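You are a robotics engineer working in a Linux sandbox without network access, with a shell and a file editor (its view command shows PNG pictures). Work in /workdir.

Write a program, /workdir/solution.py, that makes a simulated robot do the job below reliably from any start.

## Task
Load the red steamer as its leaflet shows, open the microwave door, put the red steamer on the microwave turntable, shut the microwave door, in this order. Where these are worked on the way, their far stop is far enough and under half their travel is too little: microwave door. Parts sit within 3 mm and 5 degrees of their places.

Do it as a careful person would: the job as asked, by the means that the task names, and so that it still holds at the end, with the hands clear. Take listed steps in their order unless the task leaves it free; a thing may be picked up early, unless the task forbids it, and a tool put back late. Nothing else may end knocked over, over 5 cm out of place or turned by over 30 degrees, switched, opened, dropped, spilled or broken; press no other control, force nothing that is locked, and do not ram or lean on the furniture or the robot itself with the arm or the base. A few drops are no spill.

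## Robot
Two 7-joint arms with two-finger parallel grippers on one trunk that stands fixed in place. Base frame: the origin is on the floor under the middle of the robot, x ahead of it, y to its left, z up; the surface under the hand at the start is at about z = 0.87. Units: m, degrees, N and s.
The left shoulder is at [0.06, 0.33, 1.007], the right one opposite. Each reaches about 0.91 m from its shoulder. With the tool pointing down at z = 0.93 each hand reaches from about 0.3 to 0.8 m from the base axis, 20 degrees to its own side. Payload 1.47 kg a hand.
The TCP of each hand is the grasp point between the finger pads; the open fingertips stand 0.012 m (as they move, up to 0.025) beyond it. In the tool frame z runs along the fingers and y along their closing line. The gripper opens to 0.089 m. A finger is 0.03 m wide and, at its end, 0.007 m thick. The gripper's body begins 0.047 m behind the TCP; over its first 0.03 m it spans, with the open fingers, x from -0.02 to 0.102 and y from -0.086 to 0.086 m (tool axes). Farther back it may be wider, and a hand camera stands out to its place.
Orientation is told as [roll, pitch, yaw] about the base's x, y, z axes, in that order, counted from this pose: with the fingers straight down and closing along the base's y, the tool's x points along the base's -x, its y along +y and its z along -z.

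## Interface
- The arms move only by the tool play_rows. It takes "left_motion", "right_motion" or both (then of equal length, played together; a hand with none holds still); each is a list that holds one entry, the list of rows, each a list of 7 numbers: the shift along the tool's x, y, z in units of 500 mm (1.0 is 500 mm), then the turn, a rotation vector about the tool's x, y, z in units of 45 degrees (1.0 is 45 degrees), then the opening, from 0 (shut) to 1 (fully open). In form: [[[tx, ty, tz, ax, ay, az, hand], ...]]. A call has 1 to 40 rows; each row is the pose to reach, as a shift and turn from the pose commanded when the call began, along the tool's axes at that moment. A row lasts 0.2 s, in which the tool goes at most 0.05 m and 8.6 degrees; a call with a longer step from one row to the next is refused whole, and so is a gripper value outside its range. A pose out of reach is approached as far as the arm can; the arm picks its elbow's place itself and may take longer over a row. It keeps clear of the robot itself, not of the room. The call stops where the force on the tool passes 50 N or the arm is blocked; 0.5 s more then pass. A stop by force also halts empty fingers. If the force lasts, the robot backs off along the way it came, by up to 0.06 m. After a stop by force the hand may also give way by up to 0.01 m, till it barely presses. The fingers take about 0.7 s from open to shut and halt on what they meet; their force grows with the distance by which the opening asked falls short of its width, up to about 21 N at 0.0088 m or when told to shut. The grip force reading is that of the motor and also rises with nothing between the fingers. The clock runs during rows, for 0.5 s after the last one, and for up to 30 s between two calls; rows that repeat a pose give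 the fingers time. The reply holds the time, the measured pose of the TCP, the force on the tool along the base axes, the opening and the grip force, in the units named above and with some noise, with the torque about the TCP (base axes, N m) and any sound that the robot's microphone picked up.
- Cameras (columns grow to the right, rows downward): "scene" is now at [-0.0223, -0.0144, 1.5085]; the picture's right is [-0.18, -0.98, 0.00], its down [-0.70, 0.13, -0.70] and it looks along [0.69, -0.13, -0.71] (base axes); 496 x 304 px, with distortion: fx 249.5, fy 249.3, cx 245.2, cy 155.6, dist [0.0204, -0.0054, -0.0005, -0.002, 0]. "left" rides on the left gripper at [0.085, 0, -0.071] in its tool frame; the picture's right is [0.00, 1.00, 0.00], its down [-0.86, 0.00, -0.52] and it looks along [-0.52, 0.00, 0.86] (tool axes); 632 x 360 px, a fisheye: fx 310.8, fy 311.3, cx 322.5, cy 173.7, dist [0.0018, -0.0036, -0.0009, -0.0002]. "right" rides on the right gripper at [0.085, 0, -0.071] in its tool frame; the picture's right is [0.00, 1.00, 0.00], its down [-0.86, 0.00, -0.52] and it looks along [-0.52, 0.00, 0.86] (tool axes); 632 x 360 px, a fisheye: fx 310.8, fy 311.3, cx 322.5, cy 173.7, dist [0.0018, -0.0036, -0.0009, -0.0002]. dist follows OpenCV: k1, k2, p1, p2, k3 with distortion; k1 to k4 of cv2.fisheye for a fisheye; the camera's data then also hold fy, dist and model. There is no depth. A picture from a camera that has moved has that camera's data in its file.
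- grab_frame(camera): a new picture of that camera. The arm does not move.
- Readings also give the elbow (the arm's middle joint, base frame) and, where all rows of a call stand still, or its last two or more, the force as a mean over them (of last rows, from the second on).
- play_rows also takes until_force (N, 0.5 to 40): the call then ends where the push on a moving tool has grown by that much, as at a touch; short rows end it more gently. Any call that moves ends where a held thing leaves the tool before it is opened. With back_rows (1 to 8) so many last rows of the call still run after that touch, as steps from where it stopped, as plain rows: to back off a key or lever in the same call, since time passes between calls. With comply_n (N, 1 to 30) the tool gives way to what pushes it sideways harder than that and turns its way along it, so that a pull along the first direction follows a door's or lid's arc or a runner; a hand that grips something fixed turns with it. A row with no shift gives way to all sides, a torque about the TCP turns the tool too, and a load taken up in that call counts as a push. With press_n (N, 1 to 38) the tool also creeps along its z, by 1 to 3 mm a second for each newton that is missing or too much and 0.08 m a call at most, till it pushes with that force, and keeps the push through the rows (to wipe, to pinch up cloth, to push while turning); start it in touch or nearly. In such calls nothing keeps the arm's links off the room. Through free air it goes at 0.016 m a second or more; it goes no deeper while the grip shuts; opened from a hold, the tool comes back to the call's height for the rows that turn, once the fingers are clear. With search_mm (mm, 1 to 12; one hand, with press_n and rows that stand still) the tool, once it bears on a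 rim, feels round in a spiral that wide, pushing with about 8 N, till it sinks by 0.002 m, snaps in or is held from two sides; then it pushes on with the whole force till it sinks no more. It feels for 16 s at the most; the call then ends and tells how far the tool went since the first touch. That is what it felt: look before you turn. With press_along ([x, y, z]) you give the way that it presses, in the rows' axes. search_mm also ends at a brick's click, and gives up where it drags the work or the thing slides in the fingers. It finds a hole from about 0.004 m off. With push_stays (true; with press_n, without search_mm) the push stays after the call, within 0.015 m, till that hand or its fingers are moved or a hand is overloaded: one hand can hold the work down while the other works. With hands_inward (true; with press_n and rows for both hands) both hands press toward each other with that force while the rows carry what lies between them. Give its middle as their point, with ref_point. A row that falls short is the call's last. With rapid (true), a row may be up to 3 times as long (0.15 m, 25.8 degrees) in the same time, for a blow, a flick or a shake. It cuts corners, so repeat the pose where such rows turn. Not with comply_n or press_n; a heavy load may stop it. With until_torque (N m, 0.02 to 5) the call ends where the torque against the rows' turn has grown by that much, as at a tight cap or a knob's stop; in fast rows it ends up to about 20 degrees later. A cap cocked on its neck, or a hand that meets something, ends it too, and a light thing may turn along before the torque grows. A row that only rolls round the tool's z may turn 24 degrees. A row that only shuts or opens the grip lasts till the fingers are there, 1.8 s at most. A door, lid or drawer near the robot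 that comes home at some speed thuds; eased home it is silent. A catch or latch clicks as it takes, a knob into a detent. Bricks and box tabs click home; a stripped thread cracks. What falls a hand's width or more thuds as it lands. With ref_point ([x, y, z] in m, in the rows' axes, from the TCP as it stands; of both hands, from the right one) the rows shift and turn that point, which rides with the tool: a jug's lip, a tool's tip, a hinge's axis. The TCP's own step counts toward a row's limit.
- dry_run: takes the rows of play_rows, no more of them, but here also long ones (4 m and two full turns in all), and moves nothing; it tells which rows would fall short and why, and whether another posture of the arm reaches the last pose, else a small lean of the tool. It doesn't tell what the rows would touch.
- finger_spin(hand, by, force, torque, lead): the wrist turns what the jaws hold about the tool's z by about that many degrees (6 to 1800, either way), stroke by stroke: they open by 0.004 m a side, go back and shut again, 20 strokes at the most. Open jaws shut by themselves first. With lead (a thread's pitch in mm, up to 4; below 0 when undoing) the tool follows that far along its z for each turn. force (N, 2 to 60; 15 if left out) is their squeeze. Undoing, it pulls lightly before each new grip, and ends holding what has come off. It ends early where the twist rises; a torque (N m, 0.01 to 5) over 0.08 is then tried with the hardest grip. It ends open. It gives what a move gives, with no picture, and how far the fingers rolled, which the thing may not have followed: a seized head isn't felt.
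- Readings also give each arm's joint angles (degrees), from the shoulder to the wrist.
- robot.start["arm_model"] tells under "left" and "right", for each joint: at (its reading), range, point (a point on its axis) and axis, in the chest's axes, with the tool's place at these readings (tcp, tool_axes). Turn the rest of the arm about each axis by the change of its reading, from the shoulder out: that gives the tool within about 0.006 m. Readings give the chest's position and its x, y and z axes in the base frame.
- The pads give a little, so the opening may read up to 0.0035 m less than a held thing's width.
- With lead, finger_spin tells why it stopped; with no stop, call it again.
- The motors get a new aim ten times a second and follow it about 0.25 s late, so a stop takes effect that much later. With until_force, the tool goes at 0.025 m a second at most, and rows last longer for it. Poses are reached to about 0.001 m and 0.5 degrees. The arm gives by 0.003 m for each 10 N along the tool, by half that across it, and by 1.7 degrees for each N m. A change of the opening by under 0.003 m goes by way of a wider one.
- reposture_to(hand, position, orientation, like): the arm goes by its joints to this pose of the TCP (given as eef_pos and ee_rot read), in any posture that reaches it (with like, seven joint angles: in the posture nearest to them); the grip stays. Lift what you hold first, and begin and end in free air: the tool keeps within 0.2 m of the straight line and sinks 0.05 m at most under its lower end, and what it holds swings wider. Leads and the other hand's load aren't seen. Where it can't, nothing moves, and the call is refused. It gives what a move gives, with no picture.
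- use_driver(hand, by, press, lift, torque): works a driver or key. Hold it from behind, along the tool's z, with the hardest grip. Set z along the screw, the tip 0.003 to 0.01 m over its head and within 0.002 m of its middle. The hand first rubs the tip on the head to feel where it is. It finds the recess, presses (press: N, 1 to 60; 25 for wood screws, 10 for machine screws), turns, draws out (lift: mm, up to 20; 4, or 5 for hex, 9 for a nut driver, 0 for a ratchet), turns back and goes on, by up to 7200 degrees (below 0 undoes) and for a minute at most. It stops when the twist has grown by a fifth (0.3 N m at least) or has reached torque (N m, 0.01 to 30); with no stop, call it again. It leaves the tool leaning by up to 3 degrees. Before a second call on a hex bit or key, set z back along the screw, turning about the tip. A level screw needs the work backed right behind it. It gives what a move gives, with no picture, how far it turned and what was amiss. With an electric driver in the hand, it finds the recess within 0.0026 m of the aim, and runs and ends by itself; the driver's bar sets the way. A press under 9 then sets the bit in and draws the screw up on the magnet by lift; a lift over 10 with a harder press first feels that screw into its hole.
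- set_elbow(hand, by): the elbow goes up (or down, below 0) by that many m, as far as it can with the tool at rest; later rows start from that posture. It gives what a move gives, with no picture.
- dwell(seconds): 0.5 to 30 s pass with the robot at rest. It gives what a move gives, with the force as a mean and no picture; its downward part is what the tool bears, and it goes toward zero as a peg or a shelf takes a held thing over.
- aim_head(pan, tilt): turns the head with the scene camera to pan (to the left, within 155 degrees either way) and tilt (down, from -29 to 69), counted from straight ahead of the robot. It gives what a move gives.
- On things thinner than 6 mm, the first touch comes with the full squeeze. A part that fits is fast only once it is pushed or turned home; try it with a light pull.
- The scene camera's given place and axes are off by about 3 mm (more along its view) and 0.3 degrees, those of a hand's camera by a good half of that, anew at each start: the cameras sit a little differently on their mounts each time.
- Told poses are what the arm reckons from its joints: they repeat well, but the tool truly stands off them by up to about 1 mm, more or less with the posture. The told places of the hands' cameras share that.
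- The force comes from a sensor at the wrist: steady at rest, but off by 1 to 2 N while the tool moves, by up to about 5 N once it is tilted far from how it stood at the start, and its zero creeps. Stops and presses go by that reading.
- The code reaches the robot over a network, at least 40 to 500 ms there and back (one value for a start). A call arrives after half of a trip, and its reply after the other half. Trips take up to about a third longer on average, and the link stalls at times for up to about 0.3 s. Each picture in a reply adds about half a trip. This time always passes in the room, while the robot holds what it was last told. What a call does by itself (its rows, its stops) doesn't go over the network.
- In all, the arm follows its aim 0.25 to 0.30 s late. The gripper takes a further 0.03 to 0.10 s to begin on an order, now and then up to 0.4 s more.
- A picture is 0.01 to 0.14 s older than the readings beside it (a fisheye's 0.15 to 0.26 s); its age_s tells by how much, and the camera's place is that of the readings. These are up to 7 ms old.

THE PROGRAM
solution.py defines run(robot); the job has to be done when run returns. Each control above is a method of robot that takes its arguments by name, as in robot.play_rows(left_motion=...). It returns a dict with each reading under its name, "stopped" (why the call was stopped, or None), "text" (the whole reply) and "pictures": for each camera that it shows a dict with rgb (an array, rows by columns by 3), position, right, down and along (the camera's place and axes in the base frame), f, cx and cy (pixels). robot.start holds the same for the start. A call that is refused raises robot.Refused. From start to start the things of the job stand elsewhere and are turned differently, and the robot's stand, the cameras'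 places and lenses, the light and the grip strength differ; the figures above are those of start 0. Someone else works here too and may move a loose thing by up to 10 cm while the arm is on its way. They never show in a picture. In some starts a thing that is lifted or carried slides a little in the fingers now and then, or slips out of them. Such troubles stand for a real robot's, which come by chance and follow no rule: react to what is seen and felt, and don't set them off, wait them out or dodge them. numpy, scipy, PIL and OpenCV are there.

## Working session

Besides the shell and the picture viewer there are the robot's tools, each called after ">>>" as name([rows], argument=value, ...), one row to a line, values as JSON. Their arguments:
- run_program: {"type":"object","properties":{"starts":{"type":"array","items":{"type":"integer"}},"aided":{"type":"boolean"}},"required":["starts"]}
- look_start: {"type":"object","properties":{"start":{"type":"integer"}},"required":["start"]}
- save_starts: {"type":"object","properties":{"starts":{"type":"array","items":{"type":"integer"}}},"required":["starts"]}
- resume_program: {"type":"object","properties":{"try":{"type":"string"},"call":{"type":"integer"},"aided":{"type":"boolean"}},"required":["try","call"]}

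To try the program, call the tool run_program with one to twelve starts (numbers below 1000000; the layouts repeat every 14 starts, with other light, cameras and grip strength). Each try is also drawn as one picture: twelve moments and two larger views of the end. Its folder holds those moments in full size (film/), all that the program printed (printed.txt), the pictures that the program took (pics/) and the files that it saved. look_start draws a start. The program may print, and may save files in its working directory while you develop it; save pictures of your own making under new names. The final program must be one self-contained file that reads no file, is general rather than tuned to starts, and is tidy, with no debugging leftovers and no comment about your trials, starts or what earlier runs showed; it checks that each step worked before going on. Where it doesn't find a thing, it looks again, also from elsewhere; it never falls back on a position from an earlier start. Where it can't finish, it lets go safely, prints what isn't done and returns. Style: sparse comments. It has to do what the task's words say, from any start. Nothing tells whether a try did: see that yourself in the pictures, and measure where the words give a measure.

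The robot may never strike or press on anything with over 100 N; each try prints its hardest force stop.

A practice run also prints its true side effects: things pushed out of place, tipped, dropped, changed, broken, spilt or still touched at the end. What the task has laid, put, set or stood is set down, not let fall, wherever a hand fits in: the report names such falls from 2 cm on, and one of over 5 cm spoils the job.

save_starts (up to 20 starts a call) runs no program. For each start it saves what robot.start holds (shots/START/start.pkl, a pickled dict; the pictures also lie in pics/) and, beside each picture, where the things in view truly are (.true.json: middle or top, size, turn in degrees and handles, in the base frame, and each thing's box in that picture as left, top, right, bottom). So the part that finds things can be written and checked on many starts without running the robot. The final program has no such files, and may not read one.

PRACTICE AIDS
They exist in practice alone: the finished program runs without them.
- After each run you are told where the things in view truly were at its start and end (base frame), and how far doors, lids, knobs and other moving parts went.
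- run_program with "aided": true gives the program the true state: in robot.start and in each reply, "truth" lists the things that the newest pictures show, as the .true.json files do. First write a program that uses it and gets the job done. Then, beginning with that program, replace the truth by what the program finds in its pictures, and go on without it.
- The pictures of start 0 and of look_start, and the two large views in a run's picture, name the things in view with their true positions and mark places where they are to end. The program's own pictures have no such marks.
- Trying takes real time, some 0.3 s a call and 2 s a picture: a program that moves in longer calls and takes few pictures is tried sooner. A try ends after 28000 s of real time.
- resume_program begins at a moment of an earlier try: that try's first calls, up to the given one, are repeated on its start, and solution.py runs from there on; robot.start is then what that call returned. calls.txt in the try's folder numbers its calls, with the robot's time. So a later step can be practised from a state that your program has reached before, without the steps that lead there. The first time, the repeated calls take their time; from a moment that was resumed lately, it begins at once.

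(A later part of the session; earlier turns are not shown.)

```bash
cd /workdir && sed -n 1,420p src/c_task.py
```

```text
# ---------------------------------------------------------------- handling

class Thing:
    def __init__(self, kind, pose):
        self.kind, self.pose = kind, pose

    @property
    def middle(self):
        return self.pose[0] + self.pose[1][:, 2] * self.kind.height / 2

    @property
    def yaw(self):
        return heading(self.pose[1][:, 0])

    @property
    def upright(self):
        return self.pose[1][2, 2] > 0.8

    @property
    def radius(self):
        return self.kind.width / 2 if self.kind.solids else HALF

    def overlaps(self, other):
        return norm((self.middle - other.middle)[:2]) < 0.8 * (self.radius + other.radius)

    def blocks(self):
        p, top = self.middle, self.middle[2] + self.kind.height / 2
        if self.kind.solids:
            return [post(p, self.radius, 0, top) if self.upright else post(p, 1.4 * self.radius, 0, p[2] + self.radius)]
        if self.kind is LID:
            return [block(p, (HALF, HALF), 0, top + 0.002, self.yaw), post(p, LID.width / 2, 0, top + 0.02)]
        walls = [block(p + WALL * unit(a), (HALF - WALL, HALF), 0, top, a) for a in self.yaw + np.arange(4) * 90]
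        return walls + [block(p - 0.092 * unit(self.yaw), (0.022, 0.016), top - 0.024, top, self.yaw)] * (self.kind is BASE)

    def balls(self):
        if self.kind.solids:
            return np.array([(0, 0, self.kind.height / 2, 1.1 * self.radius)])
        spots = list(itertools.product((-0.053, -0.018, 0.018, 0.053), repeat=2)) + [(-0.095, 0)] * (self.kind is BASE)
        return np.array([(x, y, 0.018, 0.022) for x, y in spots])


def twins(kind, pose):
    """The poses in which a thing looks the same."""
    same = [(pose[0], pose[1] @ turn(a * UP)) for a in range(0, 360, 15 if kind.solids else 360 if kind is BASE else 90)]
    return same + [compose(twin, (kind.height * UP, DOWN)) for twin in same if kind is CORN]


def holds(kind, upright):
    """Ways to hold a thing: a cost, and the tool's pose in the thing's frame."""
    def hold(tips, yaw, lean, depth=0.0):
        return backed((tips, down(yaw, lean, yaw)), tip_length(kind.width) - depth)

    if not upright:
        return [(0, hold(0.02 * UP, 0, lean, depth)) for lean, depth in ((60, 0.0035), (90, 0.008), (-90, 0.008))]
    ways = []
    for lean in (0, 12, 24, 36):
        if kind is PLUG:
            sites = [(lean / 3000 * unit(0), 0)]
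        elif kind.solids:
            sites = [(offset * unit(0), 0) for offset in (-0.004, 0.004)]
        elif kind is LID:
            sites = [(0 * UP, yaw) for yaw in (0, 30, 60)]
        else:
            sites = [(WALL * unit(wall), wall + side) for wall in ((0, 90, -90) if kind is BASE else (0,)) for side in (90, -90)]
        ways += [(lean * 4e-4, hold(site + (kind.tips + 0.013 * np.sin(np.radians(lean))) * UP, yaw, lean)) for site, yaw in sites]
    return ways


def nest(layer):
    return layer.pose[0] + (layer.kind.height - NEST) * UP, turn(layer.yaw * UP)


def seats(basket):
    return [(basket.pose[0] + SEAT * unit(a) + FLOOR * UP, turn(a * UP)) for a in basket.yaw + 45 + np.arange(4) * 90]


def with_handle(pose, views):
    """The pose of a red square turned to suit its handle; None where it has none."""
    patch = np.array([[(x, y + k, 0.026) for x in (-0.106, -0.098, -0.09) for k in (-0.007, 0.007)] for y in (-0.04, 0, 0.04)])
    for _, R in twins(LID, pose):
        rgb = np.concatenate([view.sample(pose[0] + patch @ R.T) for view in views], 1)
        one_side, middle, other_side = colour_mask(BASE, rgb).sum(1) / (np.isfinite(rgb[..., 0]).sum(1) + 0.5)
        if middle - min(one_side, other_side) > 0.5:
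            return pose[0], R
    return None


def spot(kinds, views, centre, half, z, least):
    """Where the views show things of these kinds standing at about the height z: (score, thing)."""
    hits = []
    for kind in kinds:
        for score, pose in (spot_rounds if kind.solids else spot_squares)(kind, views, centre, half, z):
            pose = with_handle(pose, views) if kind is BASE else pose
            if pose and score > least:
                hits.append((score + 0.2 * (kind is BASE), Thing(kind, pose)))
    return hits


def surest(hits):
    """The best of the hits that can all be true together."""
    found = []
    for _, thing in sorted(hits, key=lambda hit: -hit[0]):
        if thing.kind is PLUG and any(other.kind is CORN and thing.overlaps(other) for _, other in hits):
            continue  # the pale core of a cob
        if not any(thing.overlaps(other) or (other.kind is thing.kind and not thing.kind.solids) for other in found):
            found.append(thing)
    return found


def refine(thing, view):
    """Fits a thing closely; gives the share of its outline that agrees."""
    model = edge_model(thing.kind)
    if thing.kind.solids:
        swing = 0, 0, 0 if thing.upright else 10
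        thing.pose, share = fit(model, thing.pose, [view], (0.003, 0.003, 0), swing, (0.003, 0.002), swell=0.0002)
    else:
        pose = fit(model, thing.pose, [view], (0.005, 0.005, 0.002), (0, 0, 3), (0.005, 0.003))[0]
        thing.pose, share = fit(model, pose, [view], 0.003, 1.5, (0.003, 0.002))
    return share


def perforated(view, centre):
    """Whether the steam holes of a basket's floor show at a place."""
    grey = cv2.GaussianBlur(np.log(Plan([view], centre, 0.013, centre[2], 0.0005).rgb.mean(-1) + 10), (0, 0), 1.2)
    lines = np.ones((11, 1)), np.ones((1, 11)), np.eye(8), np.eye(8)[::-1]
    dots = np.min([ndimage.black_tophat(grey, footprint=line) for line in lines], 0)
    return np.percentile(dots[8:-8, 8:-8], 95) > 0.05


def locate(kinds, view, centre, half, z, guesses=()):
    """The things that one close picture shows, fitted."""
    least = 1.25 if kinds[0].solids else 1.05
    hits = spot(kinds, [view], centre, half, z, 0.25) + [(0.35, Thing(t.kind, t.pose)) for t in guesses]
    shares = [refine(thing, view) for _, thing in hits]
    return surest([(score + 2 * share, thing) for (score, thing), share in zip(hits, shares) if share > 0.7 and score + share > least])


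# ---------------------------------------------------------------- the job

# Keep-out zones in the microwave's frame (x, y, z ranges): counter, side counter, tall cabinet,
# microwave, wall cupboard, and the strips of counter with other things on them.
ZONES = np.array([(-0.19, 0.6, -1.5, 0.55, 0, COUNTER), (-0.435, -0.1, -1.5, -0.204, 0, COUNTER), (-0.195, 0.6, 0.49, 1.2, 0, 2),
                  (0, 0.4, -0.095, 0.416, 0, 1.185), (0.105, 0.6, -1.5, 0.55, 1.3, 2),
                  (0.225, 0.6, -0.5, 0, 0, 0.93), (0.255, 0.6, -0.5, 0, 0, 1.15),
                  (-0.115, -0.022, -0.6, -0.44, 0, 0.97), (-0.105, 0.6, -1.5, -0.58, 0, 0.97), (-0.03, 0.2, -0.6, -0.47, 0, 0.895),
                  (0.15, 0.6, -1.5, -0.48, 0, 1.15), (-0.1, 0.6, -1.5, -0.9, 0, 1.15)])
SURVEY = [(-0.1, -0.12), (0.05, -0.22), (0.05, -0.42), (-0.11, -0.42), (-0.11, -0.26), (-0.27, -0.33), (-0.27, -0.58), (-0.27, -0.82)]
SIGHT = np.array([-0.517, 0.0, 0.856])
HOOK = np.array([0.0, -0.048, 0.0125])
HANDLE = np.array([-0.097, 0.0, 0.017])
BORE = 0.016
ENTRY = 15
ROUNDS = (CORN, DUMPLING, PLUG)


class Job:
    def __init__(self, robot):
        self.robot = robot
        self.left, self.right = Arm(robot, "left", self.room), Arm(robot, "right", self.room)
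        self.left.other, self.right.other = self.right, self.left
        self.offsets = {camera: np.zeros(6) for camera in ("scene", "left", "right")}
        self.oven = self.site = self.held = self.grasp = None
        self.door = 0.0
        self.loose, self.stack = [], []

    def point(self, x, y, z):
        return self.oven[0] + self.oven[1] @ (x, y, z)

    @property
    def top(self):
        return [t for t in self.stack if not t.kind.solids][-1]

    def door_frame(self, angle):
        R = turn(-angle * UP)
        return compose(self.oven, (HINGE - R @ HINGE, R))

    def room(self, without=()):
        yaw = heading(self.oven[1][:, 0])
        blocks = [block(self.point((x0 + x1) / 2, (y0 + y1) / 2, 0), ((x1 - x0) / 2, (y1 - y0) / 2), z0, z1, yaw)
                  for x0, x1, y0, y1, z0, z1 in ZONES]
        p, R = self.door_frame(self.door)
        blocks.append(block(p + R @ (0.02, 0.205, 0), (0.02, 0.205), 0.9, DOOR_TOP, yaw - self.door))
        return blocks + [b for t in self.loose + self.stack if t not in (self.held, *without) for b in t.blocks()]

    # ------------------------------------------------------------ looking

    def view(self, camera, picture=None):
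        picture = picture or self.robot.grab_frame(camera=camera)["pictures"][camera]
        hidden = [group for arm in (self.left, self.right) if camera in (arm.side, "scene") for group in arm.covers(camera)]
        return View(picture, self.offsets[camera], hidden)

    def look(self, point, distance=0.2, around=0, leans=(31, 18, 45, 60)):
        """A picture of a point from the right hand; `around` turns the camera from the far side of the hand."""
        arm = self.right
        yaws = heading(point - arm.chain.shoulder) + around + np.array([0, -25, 25, -50, 50, -80, 80])
        for extra, lean, yaw in itertools.product((0, 0.06), leans, yaws):
            R = down(yaw, lean, yaw)
            pose = point - R @ (EYE + (distance + extra) * SIGHT), R
            if hand_gaps([pose], SPAN, self.room())[0] > 0.012 and arm.plan([pose]):
                if not arm.travel(pose):
                    raise Trouble("the right arm has met something")
                if arm.opening < SPAN:
                    arm.grip(SPAN)
                return self.view("right")
        raise Trouble(f"no view of {np.round(point, 2)}")

    def park(self, arm):
        side = np.sign(arm.chain.shoulder[1])
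        arm.travel((np.array([0.3, 0.25, 1.33]), down(-20)) if side > 0 else (np.array([0.33, -0.6, 1.2]), down(-40)))

    def find_microwave(self):
        views = [self.view(camera, picture) for camera, picture in self.robot.start["pictures"].items()]
        for pan in (10, 35, -15, None):
            score, pose = spot_microwave(views)
            if score > 0.2:
                self.oven, share = fit(face_model(FACE), pose, views, (0.02, 0.02, 0), (0, 0, 1), (0.02, 0.012, 0.008), tolerance=0.004)
                if share > 0.45:
                    return
            if pan is not None:
                self.robot.aim_head(pan=pan, tilt=35)
                self.left.move(self.left.p + (0, 0.04, 0.01), down(-10, 45, -10))
                views = [self.view("scene"), self.view("left")]
        raise Trouble("the microwave is not seen")

    def measure_microwave(self):
        for distance in (0.24, 0.28, 0.21):
            views = [self.look(self.point(0, y, z), distance, around, (85, 70))
                     for y, z, around in ((0.22, 1.03, -25), (0.01, 1.08, -45), (0.01, 0.99, -10))]
            pose, share = fit(face_model(FACE), self.oven, views, (0.01, 0.01, 0), (0, 0, 2), (0.012, 0.006, 0.003, 0.002))
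            if share > 0.45:
                self.oven = pose
                return
        raise Trouble("the microwave's face is not seen clearly")

    def measure_edge(self):
        """Finds the stack's site, where the handle stands out over the side counter's edge and fingers fit above and below it."""
        model = face_model(np.array([(x, 0, 0, 0, 1, 0, 1, 0, 0, 0.1, 0.1, 0.1) for x in np.arange(-0.09, 0.09, 0.003)]))
        guess = self.point(-0.3, ZONES[1, 3], COUNTER), self.oven[1]
        for around in (0, -60, 60):
            view = self.look(guess[0] - 0.03 * guess[1][:, 1], 0.24, around)
            edge, share = fit(model, guess, [view], (0, 0.05, 0), (0, 0, 3), (0.035, 0.012, 0.004), tolerance=0.0015)
            if share > 0.7:
                self.site = compose(edge, (np.array([-0.015, -0.063, 0.0]), turn(-90 * UP)))
                return
        raise Trouble("the counter's edge is not seen")

    def calibrate(self):
        """Finds how the right camera sits on its mount, from views all round the base."""
        for _ in range(3):
            base = self.find(BASE)[0]
            views = [self.look(base.middle, distance, around) for distance, around in ((0.2, -110), (0.26, -55), (0.2, 0), (0.26, 55), (0.2, 110))]
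            model, saved = edge_model(BASE), self.offsets["right"].copy()
            pose = at(base.pose[0], COUNTER), turn(base.yaw * UP)
            pose = fit(model, pose, views, (0.005, 0.005, 0), (0, 0, 3), (0.008, 0.004, 0.002, 0.002), calibrate=True)[0]
            if min(fit(model, pose, [view], 0, 0, (0.002,))[1] for view in views) > 0.7:
                return
            self.offsets["right"][:] = saved
        raise Trouble("the views of the base don't agree")

    def is_loose(self, thing):
        """Whether a thing stands on the working part of the counter, apart from the stack."""
        zones, under, above = self.room()[:len(ZONES)], *(np.array([[*thing.middle[:2], z, 0]]) for z in (0.5, COUNTER + 0.04))
        return clearance(under, zones[:2]) < 0 < clearance(above, zones[2:]) and not any(map(thing.overlaps, self.stack[:1]))

    def survey(self, around=0):
        views = [self.look(self.point(x, y, COUNTER), 0.31, around) for x, y in SURVEY]
        kinds = [kind for kind in (BASE, GREEN, WHITE, LID) if all(layer.kind is not kind for layer in self.stack)]
        squares = surest(spot(kinds, views, self.point(-0.2, -0.6, 0), (0.3, 0.55), COUNTER + 0.002, 0.28))
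        rounds = surest(spot(ROUNDS, views, self.point(-0.09, -0.27, 0), (0.35, 0.35), COUNTER + 0.002, 0.34))
        self.loose = [t for t in squares + rounds if self.is_loose(t) and not any(t is not s and t.overlaps(s) for s in squares)]

    def examine(self, thing, around):
        """Looks closely where a thing was; gives the thing as it is now, with the picture."""
        kind, centre = thing.kind, thing.middle
        view = self.look(centre + kind.height / 2 * UP, 0.17 if kind.solids else 0.21, around)
        self.loose.remove(thing)
        kinds, half, guesses = (ROUNDS, 0.14, []) if kind.solids else ([kind], 0.2, [thing])
        seen = [t for t in locate(kinds, view, centre, half, COUNTER + 0.002, guesses) if self.is_loose(t)]
        self.loose = seen + [t for t in self.loose if not any(t.overlaps(s) and t.radius < 2 * s.radius for s in seen)]
        return next((t for t in seen if t.kind is kind and norm(t.middle - centre) < 0.03), None), view

    def find(self, kind):
        for around in (0, -50, 50):
            for _ in range(8):
                known = [t for t in self.loose if t.kind is kind]
                if not known:
                    break
                thing, view = self.examine(known[0], around)
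                if thing:
                    return thing, view
            self.survey(around)
        raise Trouble(f"no {kind.name} is found")

    def recheck(self):
        """Looks at the stack's top layer, wherever the stack is now; gives the picture."""
        layer = self.top
        for distance, around in ((0.2, 0), (0.3, 0), (0.2, -60), (0.2, 60)):
            view = self.look(layer.pose[0] + layer.kind.height * UP, distance, around)
            for seen in locate([layer.kind], view, layer.pose[0], 0.22, layer.pose[0][2], [layer]):
                shift = at(seen.pose[0] - layer.pose[0], 0)
                R = turn(wrap(seen.yaw - layer.yaw, 360 if layer.kind is BASE else 90) * UP)
                motion = compose((layer.pose[0] + shift, R @ layer.pose[1]), inverse(layer.pose))
                for thing in self.stack:
                    thing.pose = compose(motion, thing.pose)
                if norm(shift) < 0.02 and distance < 0.25:
                    return view
        raise Trouble(f"the {layer.kind.name} is not seen on the stack")

    # ------------------------------------------------------------ picking and placing

    def choose(self, thing, places):
        """The hold that suits both the thing's place and one of the new places, with the tool's poses there."""
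        arm, kind, blocks = self.right, thing.kind, self.room([thing])
        blocks[:2] = [b - 0.008 * np.eye(8)[2] for b in blocks[:2]]

        def ranked(poses, hold, spare, enough):
            tools = [compose(twin, hold) for pose in poses for twin in twins(kind, pose)]
            tools = [(p, R) for p, R in tools if abs(R[2, 1]) < 0.12 and R[2, 2] < -0.4]
            gaps = np.minimum(*(hand_gaps([backed(tool, by) for tool in tools], kind.width + spare, blocks) for by in (0, 0.03))) if tools else []
            twists = [abs(wrap(heading(R[:, 1]) + 90 - heading(p - arm.chain.shoulder))) for p, R in tools]
            return sorted(((min(gap, enough) - 1e-5 * twist, tool) for gap, twist, tool in zip(gaps, twists, tools) if gap > 0.001),
                          key=lambda option: -option[0])

        def reachable(options):
            for merit, tool in options[:16]:
                for ease, _ in arm.plan([backed(tool, 0.06), tool, raised(tool, 0.075)]):
                    return merit + 0.3 * min(ease - 0.08, 0), tool
            return -1, None

        best = -0.5, None
        for cost, hold in holds(kind, thing.upright):
            grasps, releases = ranked([thing.pose], hold, 0.014, 0.008), ranked(places, hold, 0.006, 0.008)
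            if grasps and releases and grasps[0][0] + releases[0][0] - cost > best[0]:
                (first, grasp), (second, release) = reachable(grasps), reachable(releases)
                if first + second - cost > best[0]:
                    best = first + second - cost, (grasp, release)
        return best[1]

    def pick(self, thing, view, grasp):
        """Takes a thing after a last look; tells whether it is in the hand."""
        arm, kind, model = self.right, thing.kind, edge_model(thing.kind)
        if not arm.travel(backed(grasp, 0.06), grasp, raised(grasp, 0.075)):
            return False
        arm.opening = kind.width + 0.014
        arm.settle(*backed(grasp, 0.06))
        near, hold = self.view("right"), compose(inverse(thing.pose), grasp)
        pose = fit(model, thing.pose, [view, near], 0.003, 0, (0.003, 0.002))[0]
        if fit(model, pose, [near], 0, 0, (0.002,))[1] < 0.55 or norm((pose[0] - thing.pose[0])[:2]) > 0.003:
            return False
        thing.pose, grasp = pose, compose(pose, hold)
        arm.touch(grasp[0], 4, 0.004)
        if norm(arm.p - grasp[0]) < 0.003 and arm.settle(*grasp):
            arm.grip(kind.squeeze)
            if self.holding(kind):
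                self.held, self.grasp, arm.load = thing, grasp, moved(thing.balls(), *inverse(hold))
                return True
        arm.grip(kind.width + 0.014)
        arm.move(*backed(grasp, 0.06), step=0.012)
        return False

    def holding(self, kind):
        """What the opening tells. It can't tell of a dumpling, which the next look into the basket accounts for."""
        return kind is DUMPLING or max(0.001, kind.width - 0.004) < self.right.width < kind.width + 0.004

    def lower(self, release):
        """Brings the held thing down till it stands, which is early if it has slid in the fingers; tells whether it does."""
        arm, p, soft = self.right, release[0], self.held.kind is DUMPLING
        arm.settle(at(p, arm.p[2]), release[1])
        force, beyond = (3.5, 0.002) if soft else (6, 0.006)
        met = arm.touch(p + 0.014 * UP, force, 0.004) or arm.touch(p - beyond * UP, force)
        return (met or soft) and arm.p[2] < p[2] + 0.022 and self.holding(self.held.kind)

    def insert(self, release):
        """Feels for the lid's bore with the plug and pushes it in."""
        arm = self.right
        for nudge in [0 * UP, *(0.0025 * unit(np.arange(45, 360, 90)))]:
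            p = release[0] + nudge
            if not self.lower((p, release[1])):
                break
            arm.touch(p - 0.008 * UP, 12)
            if "snap" in arm.sounds or arm.p[2] < p[2] + 0.009:
                return True
            arm.move(arm.p + 0.005 * UP)
        return False

    def put(self, release, support=None):
        """Sets the held thing down, after a look to see that the layer which is to bear it is still there."""
        arm, kind = self.right, self.held.kind
        above = raised(release, 0.075)
        aside = above[0] - 0.06 * at(above[1][:, 0], 0) * bool(support and not kind.solids), above[1]
        arm.move(*raised(arm.pose, 0.07), step=0.012)
        if not (self.holding(kind) and arm.travel(aside, above, release, backed(release, 0.06))):
            return False
        if support and fit(edge_model(support.kind), support.pose, [self.view("right")], 0.001, 0, (0.003, 0.002))[1] < 0.4:
            return False
        if not (arm.move(*above, step=0.02) and arm.move(*raised(release, 0.06 if kind in (CORN, DUMPLING) else 0.035))):
            return False
        return self.insert(release) if support and kind is PLUG else self.lower(release)

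    def put_back(self):
        if self.holding(self.held.kind):
            self.put(self.grasp)
        self.let_go()

    def let_go(self):
        arm = self.right
        arm.grip(self.held.kind.width + 0.006)
        arm.move(*backed(arm.pose, 0.06), step=0.008)
        self.held, arm.load = None, EMPTY

    def transfer(self, thing, view, places, support=None):
        """Moves a thing to one of the places; tells whether it was set down there."""
        choice = self.choose(thing, places)
        direct = choice is not None
        for spare in self.spare_places(thing):
            choice = choice or self.choose(thing, spare)
        if not choice:
            raise Trouble(f"the hand can't get at the {thing.kind.name}")
```

```bash
cd /workdir && sed -n 420,720p src/c_task.py
```

```text
            raise Trouble(f"the hand can't get at the {thing.kind.name}")
        grasp, release = choice
        if not self.pick(thing, view, grasp):
            return False
        if not self.put(release, support if direct else None):
            self.put_back()
            return False
        thing.pose = compose(release, compose(inverse(self.grasp), thing.pose))
        self.let_go()
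        return direct

    def spare_places(self, thing):
        """Poses on the free counter before the microwave from which a thing is easy to take: upright ones, then lying ones."""
        blocks = self.room([thing])[2:]
        spots = [self.point(-0.11, y, COUNTER) for y in (-0.08, -0.04, 0, 0.04)]
        p = max(spots, key=lambda p: min(clearance(np.array([[*p, 0]]), blocks), 0.1))
        lying = [turn(a * UP) @ turn(90 * unit(90)) for a in range(0, 360, 30) if thing.kind.solids]
        lying = [(p + thing.radius * UP - R[:, 2] * thing.kind.height / 2, R) for R in lying if abs(R[0, 2]) < 0.1]
        return [(p, np.eye(3))], lying

    # ------------------------------------------------------------ loading

    def clear_site(self, gap):
        """Moves aside small things that stand too close to the stack's site."""
        for _ in range(6):
            close = [t for t in self.loose if t.kind.solids and np.abs((t.middle - self.site[0]) @ self.site[1]).max() < HALF + t.radius + gap]
            if not close:
                return
            thing, view = self.examine(close[0], 0)
            if thing:
                self.transfer(thing, view, [])

    def on_site(self, base, tolerance):
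        return norm((base.pose[0] - self.site[0])[:2]) < tolerance and norm(base.pose[1][:2, 0] - self.site[1][:2, 0]) * HALF < tolerance

    def place_base(self):
        self.clear_site(0.01)
        for _ in range(7):
            base, view = self.find(BASE)
            if self.on_site(base, 0.004):
                base.pose = at(base.pose[0], COUNTER), turn(base.yaw * UP)
                self.loose.remove(base)
                self.stack.append(base)
                return self.clear_site(0.055)
            self.transfer(base, view, [self.site])
        raise Trouble("the base doesn't stay at the counter's edge")

    def see_layer(self, thing):
        for around in (0, -60, 60):
            view = self.look(thing.pose[0] + thing.kind.height * UP, 0.2, around)
            for seen in locate([thing.kind], view, thing.pose[0], 0.2, thing.pose[0][2], [thing]):
                thing.pose = seen.pose
                yield view

    def add_layer(self, kind):
        for _ in range(7):
            thing, view = self.find(kind)
            home, place = thing.pose, nest(self.top)
            if self.transfer(thing, view, [place], self.top):
                for next_place in (place, home):
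                    for view in self.see_layer(thing):
                        p, R = thing.pose
                        if abs(p[2] - place[0][2]) + HALF * norm(R[:2, 2]) < 0.003:
                            thing.pose = at(p, place[0][2]), turn(thing.yaw * UP)
                            self.loose.remove(thing)
                            self.stack.append(thing)
                            return
                    self.transfer(thing, view, [next_place])
            self.recheck()
        raise Trouble(f"the {kind.name} doesn't sit on the stack")

    def fill(self, kind):
        basket = self.stack[-1]
        for attempt in range(14):
            view = self.recheck()
            free = seats(basket)
            inside = locate([kind], view, basket.pose[0], 0.085, free[0][0][2])
            inside = [t for t in inside if np.abs((t.middle - basket.middle) @ basket.pose[1]).max() < 0.055]
            inside = [t for t in inside if kind is CORN or not perforated(view, t.middle)]
            self.stack[self.stack.index(basket) + 1:] = inside
            astray = []
            for thing in inside:
                others = [seat for seat in free if norm(seat[0] - thing.pose[0]) > 0.0022 or not thing.upright]
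                astray += [thing] * (len(others) == len(free))
                free = others
            if not free:
                return
            thing, view = (astray[0], view) if astray else self.find(kind)
            if astray:
                free = [min(free, key=lambda seat: norm(seat[0] - thing.middle))]
            if self.transfer(thing, view, free, basket):
                self.loose = [t for t in self.loose if t is not thing]
            elif thing not in self.loose and self.is_loose(thing):
                self.loose.insert(0, thing)
        raise Trouble(f"the {kind.name} doesn't sit in the {basket.kind.name}")

    def add_plug(self):
        arm, lid = self.right, self.top
        for _ in range(7):
            thing, view = self.find(PLUG)
            arm.sounds = ""
            if self.transfer(thing, view, [raised(lid.pose, BORE)], lid):
                self.loose.remove(thing)
            for seen in locate([PLUG], self.recheck(), lid.pose[0], 0.04, lid.pose[0][2] + BORE):
                if seen.upright and norm((seen.middle - lid.middle)[:2]) < 0.003:
                    self.stack.append(seen)
                    return "snap" in arm.sounds or self.press_home(seen)
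        raise Trouble("the plug doesn't go into the lid")

    def press_home(self, plug):
        arm = self.right
        seated = plug.pose[0] + (PLUG.height + tip_length(0)) * UP, down(0)
        arm.grip(0)
        arm.travel(raised(seated, 0.03), seated)
        met = arm.touch(seated[0] - 0.01 * UP, 18)
        proud = arm.p[2] - seated[0][2]
        arm.move(*raised(seated, 0.05))
        if not met or (proud > 0.003 and "snap" not in arm.sounds):
            raise Trouble("the plug doesn't go home")

    # ------------------------------------------------------------ the microwave

    def see_door(self, *cameras):
        """Measures the angle of a door that is less than half open; gives 90 where it isn't seen there."""
        views, angles = [self.view(camera) for camera in ("scene", *cameras)], np.arange(0, 45, 1.0)
        shares = [fit(face_model(DOOR), self.door_frame(a), views, 0, 0, (0.008,), tolerance=0.004)[1] for a in angles]
        return angles[np.argmax(shares)] if max(shares) > 0.5 else 90

    def hook(self, dip, depth, angle=0.0, aside=0.0):
        """The open hand with one finger reaching slantwise into the door's grip pocket."""
        R = level(-36, dip)
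        return compose(self.door_frame(angle), backed((POCKET + (0, aside, 0) - R @ HOOK, R), -depth))

    def unlatch(self):
        """Pulls the door ajar with whichever arm reaches its pocket best."""
        paths = {dip: [self.hook(dip, *stop) for stop in ((-0.08, 0), (0.021, 0), (0.021, 18), (-0.05, 18))] for dip in (0, 10, 20)}
        ways = [(merit - dip / 500, arm, dip) for arm in (self.left, self.right) for dip in paths for merit, _ in arm.plan(paths[dip])]
        if not ways:
            raise Trouble("neither arm reaches the door")
        _, arm, dip = max(ways, key=lambda way: way[0])
        for aside in (0, 0.002, -0.002, 0.004, -0.004):
            arm.grip(SPAN)
            arm.travel(*paths[dip])
            arm.settle(*self.hook(dip, -0.02, 0, aside))
            goal = self.hook(dip, 0.021, 0, aside)
            arm.touch(goal[0], 5, 0.002)
            depth = 0.021 + (arm.p - goal[0]) @ goal[1][:, 2]
            if depth > 0.014:
                arm.play([self.hook(dip, depth, angle, aside - 0.002) for angle in np.linspace(0.5, 18, 36)])
            arm.move(*backed(arm.pose, 0.07), step=0.004)
            self.door = self.see_door(arm.side)
            if 12 < self.door < 45:
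                return self.park(self.right)
            if 2 < self.door < 45:
                self.shut_door()
            self.door = 0.0
        raise Trouble("the door doesn't come open")

    def push_door(self, end, force=6):
        """Swings the door with a fingertip laid against its top edge, the last part gently."""
        arm, way = self.left, np.sign(end - self.door)
        start, lead = (self.door, 0.06) if way > 0 else (min(self.door + 3, 100), -0.04)

        def finger(angle, gap=0.0, z=DOOR_TOP - 0.023):
            lean, radius = (np.interp(angle, (20, 85), ends) for ends in ((45, 0), (0.28, 0.32)))
            tip = HINGE + radius * unit(-90 - angle) + (lead + way * gap) * unit(-angle) + z * UP
            return compose(self.oven, backed((tip, down(-0.8 * angle, lean, -0.8 * angle)), tip_length(0)))

        arm.grip(0)
        arm.travel(finger(start, 0.015, 1.23), *map(finger, np.linspace(start, end, 3)))
        if arm.touch(finger(start, 0.015)[0], 5, 0.005):
            arm.move(*finger(start, 0.015, 1.23))
            raise Trouble("the finger doesn't get past the door's top edge")
        arm.move(*finger(start), step=0.004)
        if arm.play([finger(angle) for angle in np.linspace(start, end - 10 * way, 30)]):
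            arm.play([finger(angle) for angle in np.linspace(end - 10 * way, end, 40)], until_force=force)
        tip = (arm.p + tip_length(0) * arm.R[:, 2] - self.point(*HINGE)) @ self.oven[1]
        self.door = np.clip(wrap(-90 - heading(tip)) + np.degrees(np.arcsin(lead / norm(tip[:2]))), 0, 100)
        arm.move(*finger(self.door, 0.02), step=0.01)
        arm.move(*finger(self.door, 0.02, 1.23))

    def open_door(self):
        self.park(self.right)
        self.robot.aim_head(pan=float(heading(self.point(0, 0.2, 0))), tilt=40)
        self.unlatch()
        self.push_door(55)
        self.push_door(103)
        self.park(self.left)
        if min(self.door, self.see_door()) < 85:
            raise Trouble("the door isn't wide open")

    def shut_door(self):
        self.park(self.right)
        if self.door > 60:
            self.push_door(50)
        for force in (16, 22, 28):
            self.left.sounds = ""
            self.push_door(-6, force)
            self.park(self.left)
            self.door = self.see_door()
            if self.door <= (2 if "click" in self.left.sounds else 0):
                return
            if self.door > 45:
                break
        raise Trouble("the door isn't seen shut")

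    def in_oven(self, r, z, dip):
        """The tool lying on its side, pointing at the turntable's middle from r away and z above."""
        return compose(self.oven, (TURNTABLE - r * unit(ENTRY) + z * UP, level(ENTRY, dip, 90)))

    def has_handle(self):
        return abs(self.right.width - 0.021) < 0.004

    def leave_handle(self):
        """Sets the steamer down where it is and draws the fingers off its handle."""
        arm = self.right
        if self.has_handle():
            arm.touch(arm.p - 0.026 * UP, 4)
            arm.grip(0.024)
        arm.grip(0.032)
        arm.move(*backed(arm.pose, 0.055), step=0.005)

    def lift_steamer(self, onward):
        """Takes the handle between the fingers from above and below and lifts the steamer a little; gives that pose."""
        arm = self.right
        for _ in range(4):
            self.recheck()
            grasp = compose(self.stack[0].pose, (HANDLE, level(0, 0, 90)))
            ready, lifted = backed(grasp, 0.07), raised(grasp, 0.02)
            arm.grip(0.05)
            arm.travel(raised(ready, 0.12), ready, grasp, raised(grasp, 0.106), *onward)
            if arm.settle(*ready) and not arm.touch(grasp[0], 5, 0.004):
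                empty = arm.force[2]
                arm.grip(0)
                if self.has_handle() and arm.move(*lifted, step=0.002) and self.has_handle() and empty - arm.force[2] > 5.5:
                    return lifted
            self.leave_handle()
            arm.move(*raised(ready, 0.12))
        raise Trouble("the steamer can't be lifted by its handle")

    def carry_in(self):
        """Carries the steamer in as far as the hand goes, then slides it off the turntable's rim to its middle."""
        arm = self.right
        onward = [self.in_oven(r, 0.045, dip) for r, dip in ((0.36, -1), (0.24, -1), (0.1545, 4))]
        lifted = self.lift_steamer(onward)
        path = [lifted, raised(lifted, 0.086), *onward]
        for k, step in enumerate((0.01, 0.015, 0.01, 0.006)):
            if not (arm.move(*path[k + 1], step=step, swing=3) and self.has_handle()):
                for pose in path[k::-1]:
                    arm.move(*pose, step=0.01, swing=3)
                self.leave_handle()
                raise Trouble("the steamer doesn't get into the microwave")
        self.leave_handle()
        self.stack = []
        arm.grip(0)
        for _ in range(2):
            for r, z, step in ((0.182, 0.037, 0.02), (0.145, 0.036, 0.002), (0.13, 0.03, 0.002), (0.12, 0.026, 0.002), (0.114, 0.026, 0.002),
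                               (0.14, 0.042, 0.005), (0.22, 0.052, 0.02), (0.31, 0.052, 0.02)):
                arm.move(*backed(self.in_oven(r, z, 8), tip_length(0)), step=step)
            middle = compose(self.oven, (TURNTABLE, turn(ENTRY * UP)))
            pose, share = fit(face_model(GREEN_BAND), middle, [self.view("right")], (0.01, 0.01, 0.003), (1, 1, 5), (0.02, 0.01, 0.005), tolerance=0.003)
            if share > 0.6 and norm(pose[0] - middle[0]) < 0.025:
                return
        raise Trouble("the steamer isn't seen in the middle of the turntable")

    def give_up(self):
        """Sets down what is held and takes the hands away, as far as that can be done."""
        for action in [self.put_back] * bool(self.held) + [lambda: self.park(self.right), lambda: self.park(self.left)]:
            with contextlib.suppress(Trouble, self.robot.Refused):
                action()

    def prepare(self):
        self.find_microwave()
        self.park(self.left)
        self.survey()
        self.calibrate()
        self.measure_microwave()
        self.measure_edge()

    def steps(self):
        return [("find the things", self.prepare), ("set the base ready", self.place_base),
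                ("put the green basket on", lambda: self.add_layer(GREEN)), ("put the corn in", lambda: self.fill(CORN)),
                ("put the white basket on", lambda: self.add_layer(WHITE)), ("put the dumplings in", lambda: self.fill(DUMPLING)),
                ("put the lid on", lambda: self.add_layer(LID)), ("push the vent plug in", self.add_plug),
                ("open the door", self.open_door), ("put the steamer on the turntable", self.carry_in),
                ("shut the door", self.shut_door)]


def run(robot):
    job = Job(robot)
    steps = job.steps()
    for k, (_, step) in enumerate(steps):
        try:
            step()
        except (Trouble, robot.Refused) as trouble:
            job.give_up()
            print(f"Stopped: {trouble}. Not done: {', '.join(name for name, _ in steps[k:])}.")
            return
    print("Done.")
```

```bash
cd /workdir && cat src/a_arm.py
```

```text
"""Loads the steamer, opens the microwave, sets the steamer on the turntable and shuts the door."""
import contextlib
import itertools
import warnings
from collections import namedtuple

import cv2
import numpy as np
from scipy import ndimage
from scipy.spatial.transform import Rotation

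warnings.filterwarnings("ignore", message="Gimbal lock")

UP = np.array([0.0, 0.0, 1.0])
DOWN = np.diag([-1.0, 1.0, -1.0])
SPAN = 0.0888
EYE = np.array([0.085, 0.0, -0.071])
EMPTY = np.zeros((0, 4))


class Trouble(Exception):
    pass


# ---------------------------------------------------------------- geometry

def unit(az):
    az = np.radians(az)
    return np.stack([np.cos(az), np.sin(az), 0 * az], -1)


def heading(v):
    return np.degrees(np.arctan2(v[1], v[0]))


def wrap(angle, period=360):
    return (angle + period / 2) % period - period / 2


def norm(v):
    return np.linalg.norm(v, axis=-1)


def at(p, z):
    return np.array([p[0], p[1], z])


def turn(vector):
    return Rotation.from_rotvec(vector, degrees=True).as_matrix()


def turn_of(R):
    return Rotation.from_matrix(R).as_rotvec(degrees=True)


def down(yaw, lean=0.0, toward=0.0):
    """Fingers down with the camera on the side `yaw`, the tips leaning toward a heading."""
    return turn(lean * unit(toward - 90)) @ turn((yaw + 180) * UP) @ DOWN


def level(az, dip=0.0, roll=0.0):
    """Fingers along the heading `az`; with no roll the camera is on top."""
    return down(az, 90 - dip, az) @ turn(roll * UP)


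def compose(a, b):
    return a[0] + a[1] @ b[0], a[1] @ b[1]


def inverse(a):
    return -a[0] @ a[1], a[1].T


def raised(pose, by):
    return pose[0] + by * UP, pose[1]


def backed(pose, by):
    return pose[0] - by * pose[1][:, 2], pose[1]


def between(a, b, step, swing):
    (p0, R0), (p1, R1) = a, b
    w = turn_of(R1 @ R0.T)
    n = int(max(norm(p1 - p0) / step, norm(w) / swing)) + 1
    return [(p0 + (p1 - p0) * k / n, turn(w * k / n) @ R0) for k in range(1, n + 1)]


def tip_length(opening):
    return np.interp(opening, [0, 0.02, 0.036, 0.045, 0.06, 0.075, SPAN],
                     [0.0245, 0.025, 0.0246, 0.0237, 0.0211, 0.0171, 0.0122])


def block(centre, half, z0, z1, yaw=0.0, rounding=0.0):
    return np.array([centre[0], centre[1], (z0 + z1) / 2, half[0], half[1], (z1 - z0) / 2, yaw, rounding])


def post(centre, radius, z0, z1):
    return block(centre, (radius, radius), z0, z1, rounding=radius)


def clearance(balls, blocks):
    """Least gap between balls (..., n, 4) and upright blocks."""
    gap = np.ones(balls.shape[:-2])
    for b in blocks:
        d = np.abs((balls[..., :3] - b[:3]) @ turn(b[6] * UP)) - b[3:6]
        flat = d[..., :2] + b[7]
        d = np.stack([norm(np.maximum(flat, 0)) + np.minimum(flat.max(-1), 0) - b[7], d[..., 2]], -1)
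        gap = np.minimum(gap, (norm(np.maximum(d, 0)) + np.minimum(d.max(-1), 0) - balls[..., 3]).min(-1))
    return gap


def moved(balls, p, R):
    centres = np.asarray(p)[..., None, :] + balls[:, :3] @ np.swapaxes(R, -1, -2)
    return np.concatenate([centres, np.broadcast_to(balls[:, 3:], centres.shape[:-1] + (1,))], -1)


def hand_balls(p, R, opening):
    y, z = opening / 2, tip_length(opening)
    half = [(x, y + 0.003, z - h, 0.005) for x in (-0.011, 0, 0.011) for h in (0.005, 0.018, 0.032)]
    half += [(0, y + 0.007, z - 0.018, 0.008), (0, y + 0.007, z - 0.033, 0.009), (0, y + 0.008, z - 0.05, 0.016),
             (0, 0.036 + 0.8 * y, -0.056, 0.02), (0, 0.03 + 0.4 * y, -0.08, 0.025), (0, 0.025, -0.075, 0.028),
             (0, 0.015, -0.11, 0.04), (-0.03, 0.008, -0.1, 0.025)]
    middle = [(0.091, 0, -0.081, 0.029), (0.055, 0, -0.115, 0.025), (0, 0, -0.15, 0.045)]
    return moved(np.array(half + [(a, -b, c, r) for a, b, c, r in half] + middle), p, R)


def hand_gaps(poses, opening, blocks):
    return clearance(hand_balls(*map(np.array, zip(*poses)), opening), blocks)


# ---------------------------------------------------------------- arms

class Chain:
    """Kinematics of one arm, for many postures at once."""

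    def __init__(self, start, side):
        model = start["arm_model"][side]
        axes, origin = np.array(start["chest axes"]), np.array(start["chest position"])
        self.zero = np.array(model["at"])
        self.low, self.high = np.array(model["range"]).T
        self.low[5] = max(self.low[5], -58)  # reposture_to bends the wrist no farther
        self.points = np.array(model["point"]) @ axes + origin
        self.axes = np.array(model["axis"]) @ axes
        self.axes /= norm(self.axes)[:, None]
        self.tcp = np.array(model["tcp"]) @ axes + origin
        self.tool = turn(turn_of((np.array(model["tool_axes"]) @ axes).T))
        self.shoulder = self.points[0]

    def fk(self, q):
        q = np.atleast_2d(q)
        turns = turn((self.axes * (q - self.zero)[..., None]).reshape(-1, 3)).reshape(-1, 7, 3, 3)
        R, t = np.tile(np.eye(3), (len(q), 1, 1)), np.zeros((len(q), 3))
        points, axes = [], []
        for j in range(7):
            points.append(R @ self.points[j] + t)
            axes.append(R @ self.axes[j])
            R = R @ turns[:, j]
            t = points[j] - R @ self.points[j]
        return R @ self.tcp + t, R @ self.tool, points, axes

    def ik(self, p, R, q, steps, swivel=1.0):
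        for _ in range(steps):
            p0, R0, points, axes = self.fk(q)
            error = np.c_[p - p0, 0.25 * np.radians(turn_of(R @ R0.transpose(0, 2, 1)))]
            size = norm(error)
            if size.max() < 2e-4:
                break
            J = np.stack([np.c_[np.cross(a, p0 - c), 0.25 * a] for a, c in zip(axes, points)], 1)
            J[:, 2] *= swivel
            error *= np.minimum(1, 0.08 / (size + 1e-9))[:, None]
            step = J @ np.linalg.solve(J.transpose(0, 2, 1) @ J + 1e-4 * np.eye(6), error[..., None])
            q = np.clip(q + np.degrees(step[..., 0]), self.low + 3, self.high - 3)
        return q, size < 1e-3

    def postures(self, p, R):
        wrist = p - 0.247 * R[:, 2] - self.shoulder
        if norm(wrist) > 0.73:
            return []
        bearing = heading(wrist) * np.sign(self.axes[0, 2])
        upright = R[2, 2] < -0.75
        swivels = (0, -40, 40) if upright else (0, -15, 15, -30, 30, -50, 50, -80, 80)
        wrists = [(0, 90)] if upright else itertools.product((-120, 0, 120), (-60, 80))
        seeds = [(bearing - s, 10, s, 90, *w, roll) for w in wrists for s in swivels for roll in (-120, 0, 120)]
        q, ok = self.ik(p, R, np.array(seeds, float), 45, swivel=0.0)
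        return q[ok][np.unique(np.round(q[ok] / 5), axis=0, return_index=True)[1]]

    def follow(self, q, poses):
        """The postures that straight moves through the poses lead to, and whether they get there."""
        trail, ok = [q], np.ones(len(q), bool)
        for a, b in zip(poses, poses[1:]):
            for p, R in between(a, b, 0.04, 10):
                q, reached = self.ik(p, R, q, 6)
                trail.append(q)
                ok &= reached
        return np.array(trail), ok

    def balls(self, q, opening):
        """Balls that cover the links, and those that cover the hand."""
        p, R, c, a = self.fk(q)
        forearm = a[4] * np.sum((c[4] - c[3]) * a[4], -1, keepdims=True)
        links = [(c[1] + k * (c[2] - c[1]), 0.065) for k in (0.5, 0.75)]
        links += [(c[3] + k * a[3], 0.055) for k in (-0.045, 0.045)]
        links += [(c[4] - k * forearm, r) for k, r in ((0.8, 0.07), (0.6, 0.055), (0.45, 0.05), (0.3, 0.05), (0.15, 0.055))]
        links += [(c[4] + k * a[5], 0.045) for k in (-0.03, 0.03)]
        links += [(p - k * R[:, :, 2], 0.045) for k in (0.19, 0.23, 0.27)]
        return np.stack([np.c_[centre, np.full(len(p), r)] for centre, r in links], 1), hand_balls(p, R, opening)


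class Arm:
    def __init__(self, robot, side, room):
        self.robot, self.side, self.room = robot, side, room
        self.chain = Chain(robot.start, side)
        self.other = None
        self.load = EMPTY
        self.sounds = ""
        self.opening = robot.start[side + "_width"]
        self.read(robot.start)

    def read(self, reply):
        side = self.side
        self.p = np.array(reply[side + "_eef_pos"], float)
        self.R = Rotation.from_euler("xyz", reply[side + "_ee_rot"], degrees=True).as_matrix() @ DOWN
        self.q = np.array(reply[side + "_joint angles"], float)
        self.width = reply[side + "_width"]
        self.force = np.array(reply.get(side + "_mean force", reply[side + "_force"]), float)
        self.stopped = reply.get("stopped") or ""
        # A light hold on something soft can be reported as lost while it lasts.
        self.blocked = self.stopped and not (self.opening > 0 and "left the tool" in self.stopped)
        self.sounds += reply.get("text", "").partition("heard")[2]

    @property
    def pose(self):
        return self.p, self.R

    def covers(self, camera):
        """Groups of balls round the parts of this arm that a camera may see."""
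        links, hand = (balls[0] + (0, 0, 0, 0.002) for balls in self.chain.balls(self.q, self.width))
        if camera != self.side:
            return [links[k:k + 2] for k in range(len(links) - 1)] + [hand]
        hand = hand_balls(self.p, self.R, self.width) + (0, 0, 0, 0.002)
        return [hand[k + i:k + j] for k in (0, 17) for i, j in ((0, 11), (10, 12), (11, 13))] + [moved(self.load, *self.pose)]

    def play(self, poses, **options):
        """Goes through closely spaced poses; tells whether it got to the last."""
        for _ in range(len(poses) // 40 + 5):
            part = poses[:40]
            rows = [np.r_[(p - self.p) @ self.R / 0.5, turn_of(self.R.T @ R) / 45, np.clip(self.opening / SPAN, 0, 1)] for p, R in part]
            self.read(self.robot.play_rows(**{self.side + "_motion": [np.array(rows).tolist()]}, **options))
            if self.blocked:
                break
            poses = poses[np.argmin([norm(p - self.p) for p, _ in part]) if self.stopped else 40:]
            if not poses:
                return True
        return False

    def move(self, p=None, R=None, step=0.035, swing=7.0):
        goal = (self.p if p is None else p, self.R if R is None else R)
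        return self.play(between(self.pose, goal, step, swing) + [goal])

    def settle(self, p, R, **pace):
        if not self.move(p, R, **pace):
            return False
        return (norm(p - self.p) < 0.0004 and norm(turn_of(R @ self.R.T)) < 0.3) or self.move(p, R)

    def touch(self, p, force, step=0.001):
        """Creeps toward p; tells whether it met something. A jolt can stop it too, so a stop has to repeat."""
        R, last = self.R, None
        for _ in range(6):
            if self.play(between(self.pose, (p, R), step, 1), until_force=force if last is None else 1.25 * force):
                return False
            if norm(p - self.p) < 0.0025 or "force" not in self.stopped or (last is not None and norm(self.p - last) < 0.0015):
                break
            last = self.p
        return True

    def grip(self, opening):
        """Sets the opening and waits till the fingers are at rest."""
        self.opening = opening
        for _ in range(4):
            before = self.width
            self.play([self.pose] * 2)
            if abs(self.width - max(before, opening)) < 0.001:
                break

    def gaps(self, q, hand=True):
        """How far each posture keeps from the room and from the robot itself."""
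        links, palm = self.chain.balls(q, self.width)
        balls = np.concatenate([links, palm, moved(self.load, *self.chain.fk(q)[:2])], 1) if hand else links
        other = np.concatenate(self.other.chain.balls(self.other.q, self.other.width), 1)[0]
        body = [post(b, b[3], b[2] - b[3], b[2] + b[3]) for b in other[other[:, 3] > 0.015]]
        body += [block((-0.1, 0), (0.23, 0.45), 0, 0.75), post((-0.06, 0), 0.1, 0, 1.6)]
        own = norm(palm[:, :, None, :3] - links[:, None, :7, :3]) - palm[:, :, None, 3] - links[:, None, :7, 3]
        bases = [post(arm.chain.shoulder, 0.11, 0, 1.08) for arm in (self, self.other)]
        return np.minimum.reduce([clearance(balls, self.room() + body), own.min((1, 2)) + 0.03,
                                  clearance(np.concatenate([links[:, 8:], palm], 1), bases) + 0.02])

    def plan(self, poses):
        """Postures for the first pose from which straight moves lead through the others, the best first."""
        q = self.chain.postures(*poses[0])
        if len(q) == 0:
            return []
        trail, ok = self.chain.follow(q, poses)
        if not ok.any():
            return []
        trail = trail[:, ok]
        gap = self.gaps(trail.reshape(-1, 7), hand=False).reshape(trail.shape[:2]).min(0)
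        slack = np.minimum(trail - self.chain.low, self.chain.high - trail).min((0, 2))
        slack = np.minimum(slack, 75 - np.abs(trail[..., 3] - 98).max(0))
        merit = np.minimum(gap, 0.05) + 0.003 * np.minimum(slack, 15)
        merit -= 1e-4 * np.abs(trail[..., 2]).max(0) + 1e-5 * norm(trail[0] - self.q)
        return [(merit[k], trail[0, k]) for k in np.argsort(-merit) if gap[k] > 0.008 and slack[k] > 4]

    def detours(self, goal):
        yield []
        line = np.linspace(self.q, goal, 5)
        p, R = self.chain.fk(line)[:2]
        ends = p[0, 2], p[-1, 2]
        for rise, lean in itertools.product((0.01, 0.05, 0.1, 0.2), (0, 25)):
            p[:, 2] = max(ends) + rise
            above, ok = self.chain.ik(p, turn(lean * unit(heading((p - self.chain.shoulder).T) - 90)) @ R, line, 15)
            yield from (above[k] for k in ([2], [0], [4], [1, 3], [0, 4]) if ok[k].all())
        rng = np.random.default_rng(0)
        vias = line[2] + rng.normal(size=(600, 7)) * rng.uniform(10, 60, (600, 1))
        vias = np.clip(vias, self.chain.low + 10, self.chain.high - 10)
        vias = vias[(self.gaps(vias) > 0.05) & (vias[:, 3] > 35)]
        if len(self.load):
            vias = vias[self.chain.fk(vias)[1][:, 2, 2] < -0.7]
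        yield from vias[np.argsort(norm(vias - self.q) + norm(vias - goal))][:60, None]

    def route(self, goal):
        """Postures that lead to the goal well clear of everything."""
        margin = min(0.03, self.gaps(np.array([self.q, goal])).min() - 0.004)
        best = min(margin, 0.008), []
        for vias in self.detours(goal):
            stops = [*vias, goal]
            gap = min(self.gaps(np.linspace(a, b, int(np.abs(b - a).max() / 3) + 3)).min() for a, b in zip([self.q] + stops, stops))
            if gap >= margin:
                return stops
            if gap > best[0]:
                best = gap, stops
        return best[1]

    def hops(self, a, b):
        """Splits a swing so that the tool keeps near a straight line in each part."""
        p = self.chain.fk(np.linspace(a, b, 13))[0]
        if norm(p - np.linspace(p[0], p[-1], 13)).max() > 0.14 or p[:, 2].min() < min(p[0, 2], p[-1, 2]) - 0.03:
            return self.hops(a, (a + b) / 2) + self.hops((a + b) / 2, b)
        return [b]

    def swing_to(self, q):
        """Goes by the joints; tells whether the arm took the posture that was asked."""
        p, R = self.chain.fk(q)[:2]
        angles = Rotation.from_matrix(R[0] @ DOWN).as_euler("xyz", degrees=True)
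        self.read(self.robot.reposture_to(hand=self.side, position=p[0].tolist(), orientation=angles.tolist(), like=q.tolist()))
        asked, taken = self.chain.balls(np.array([q, self.q]), self.width)[0]
        return not self.stopped and norm(asked - taken).max() < 0.03

    def travel(self, *poses):
        """Goes through free air to the first pose, in a posture that suits the others."""
        for attempt in range(5):
            for _, goal in self.plan(poses)[attempt // 2:][:4]:
                stops = self.route(goal)
                if stops:
                    break
            else:
                break
            try:
                if all(map(self.swing_to, [q for a, b in zip([self.q] + stops, stops) for q in self.hops(a, b)])):
                    return True
            except self.robot.Refused:
                continue
            if self.blocked:
                return False
        raise Trouble(f"the {self.side} arm finds no way to {np.round(poses[0][0], 2)}")
```

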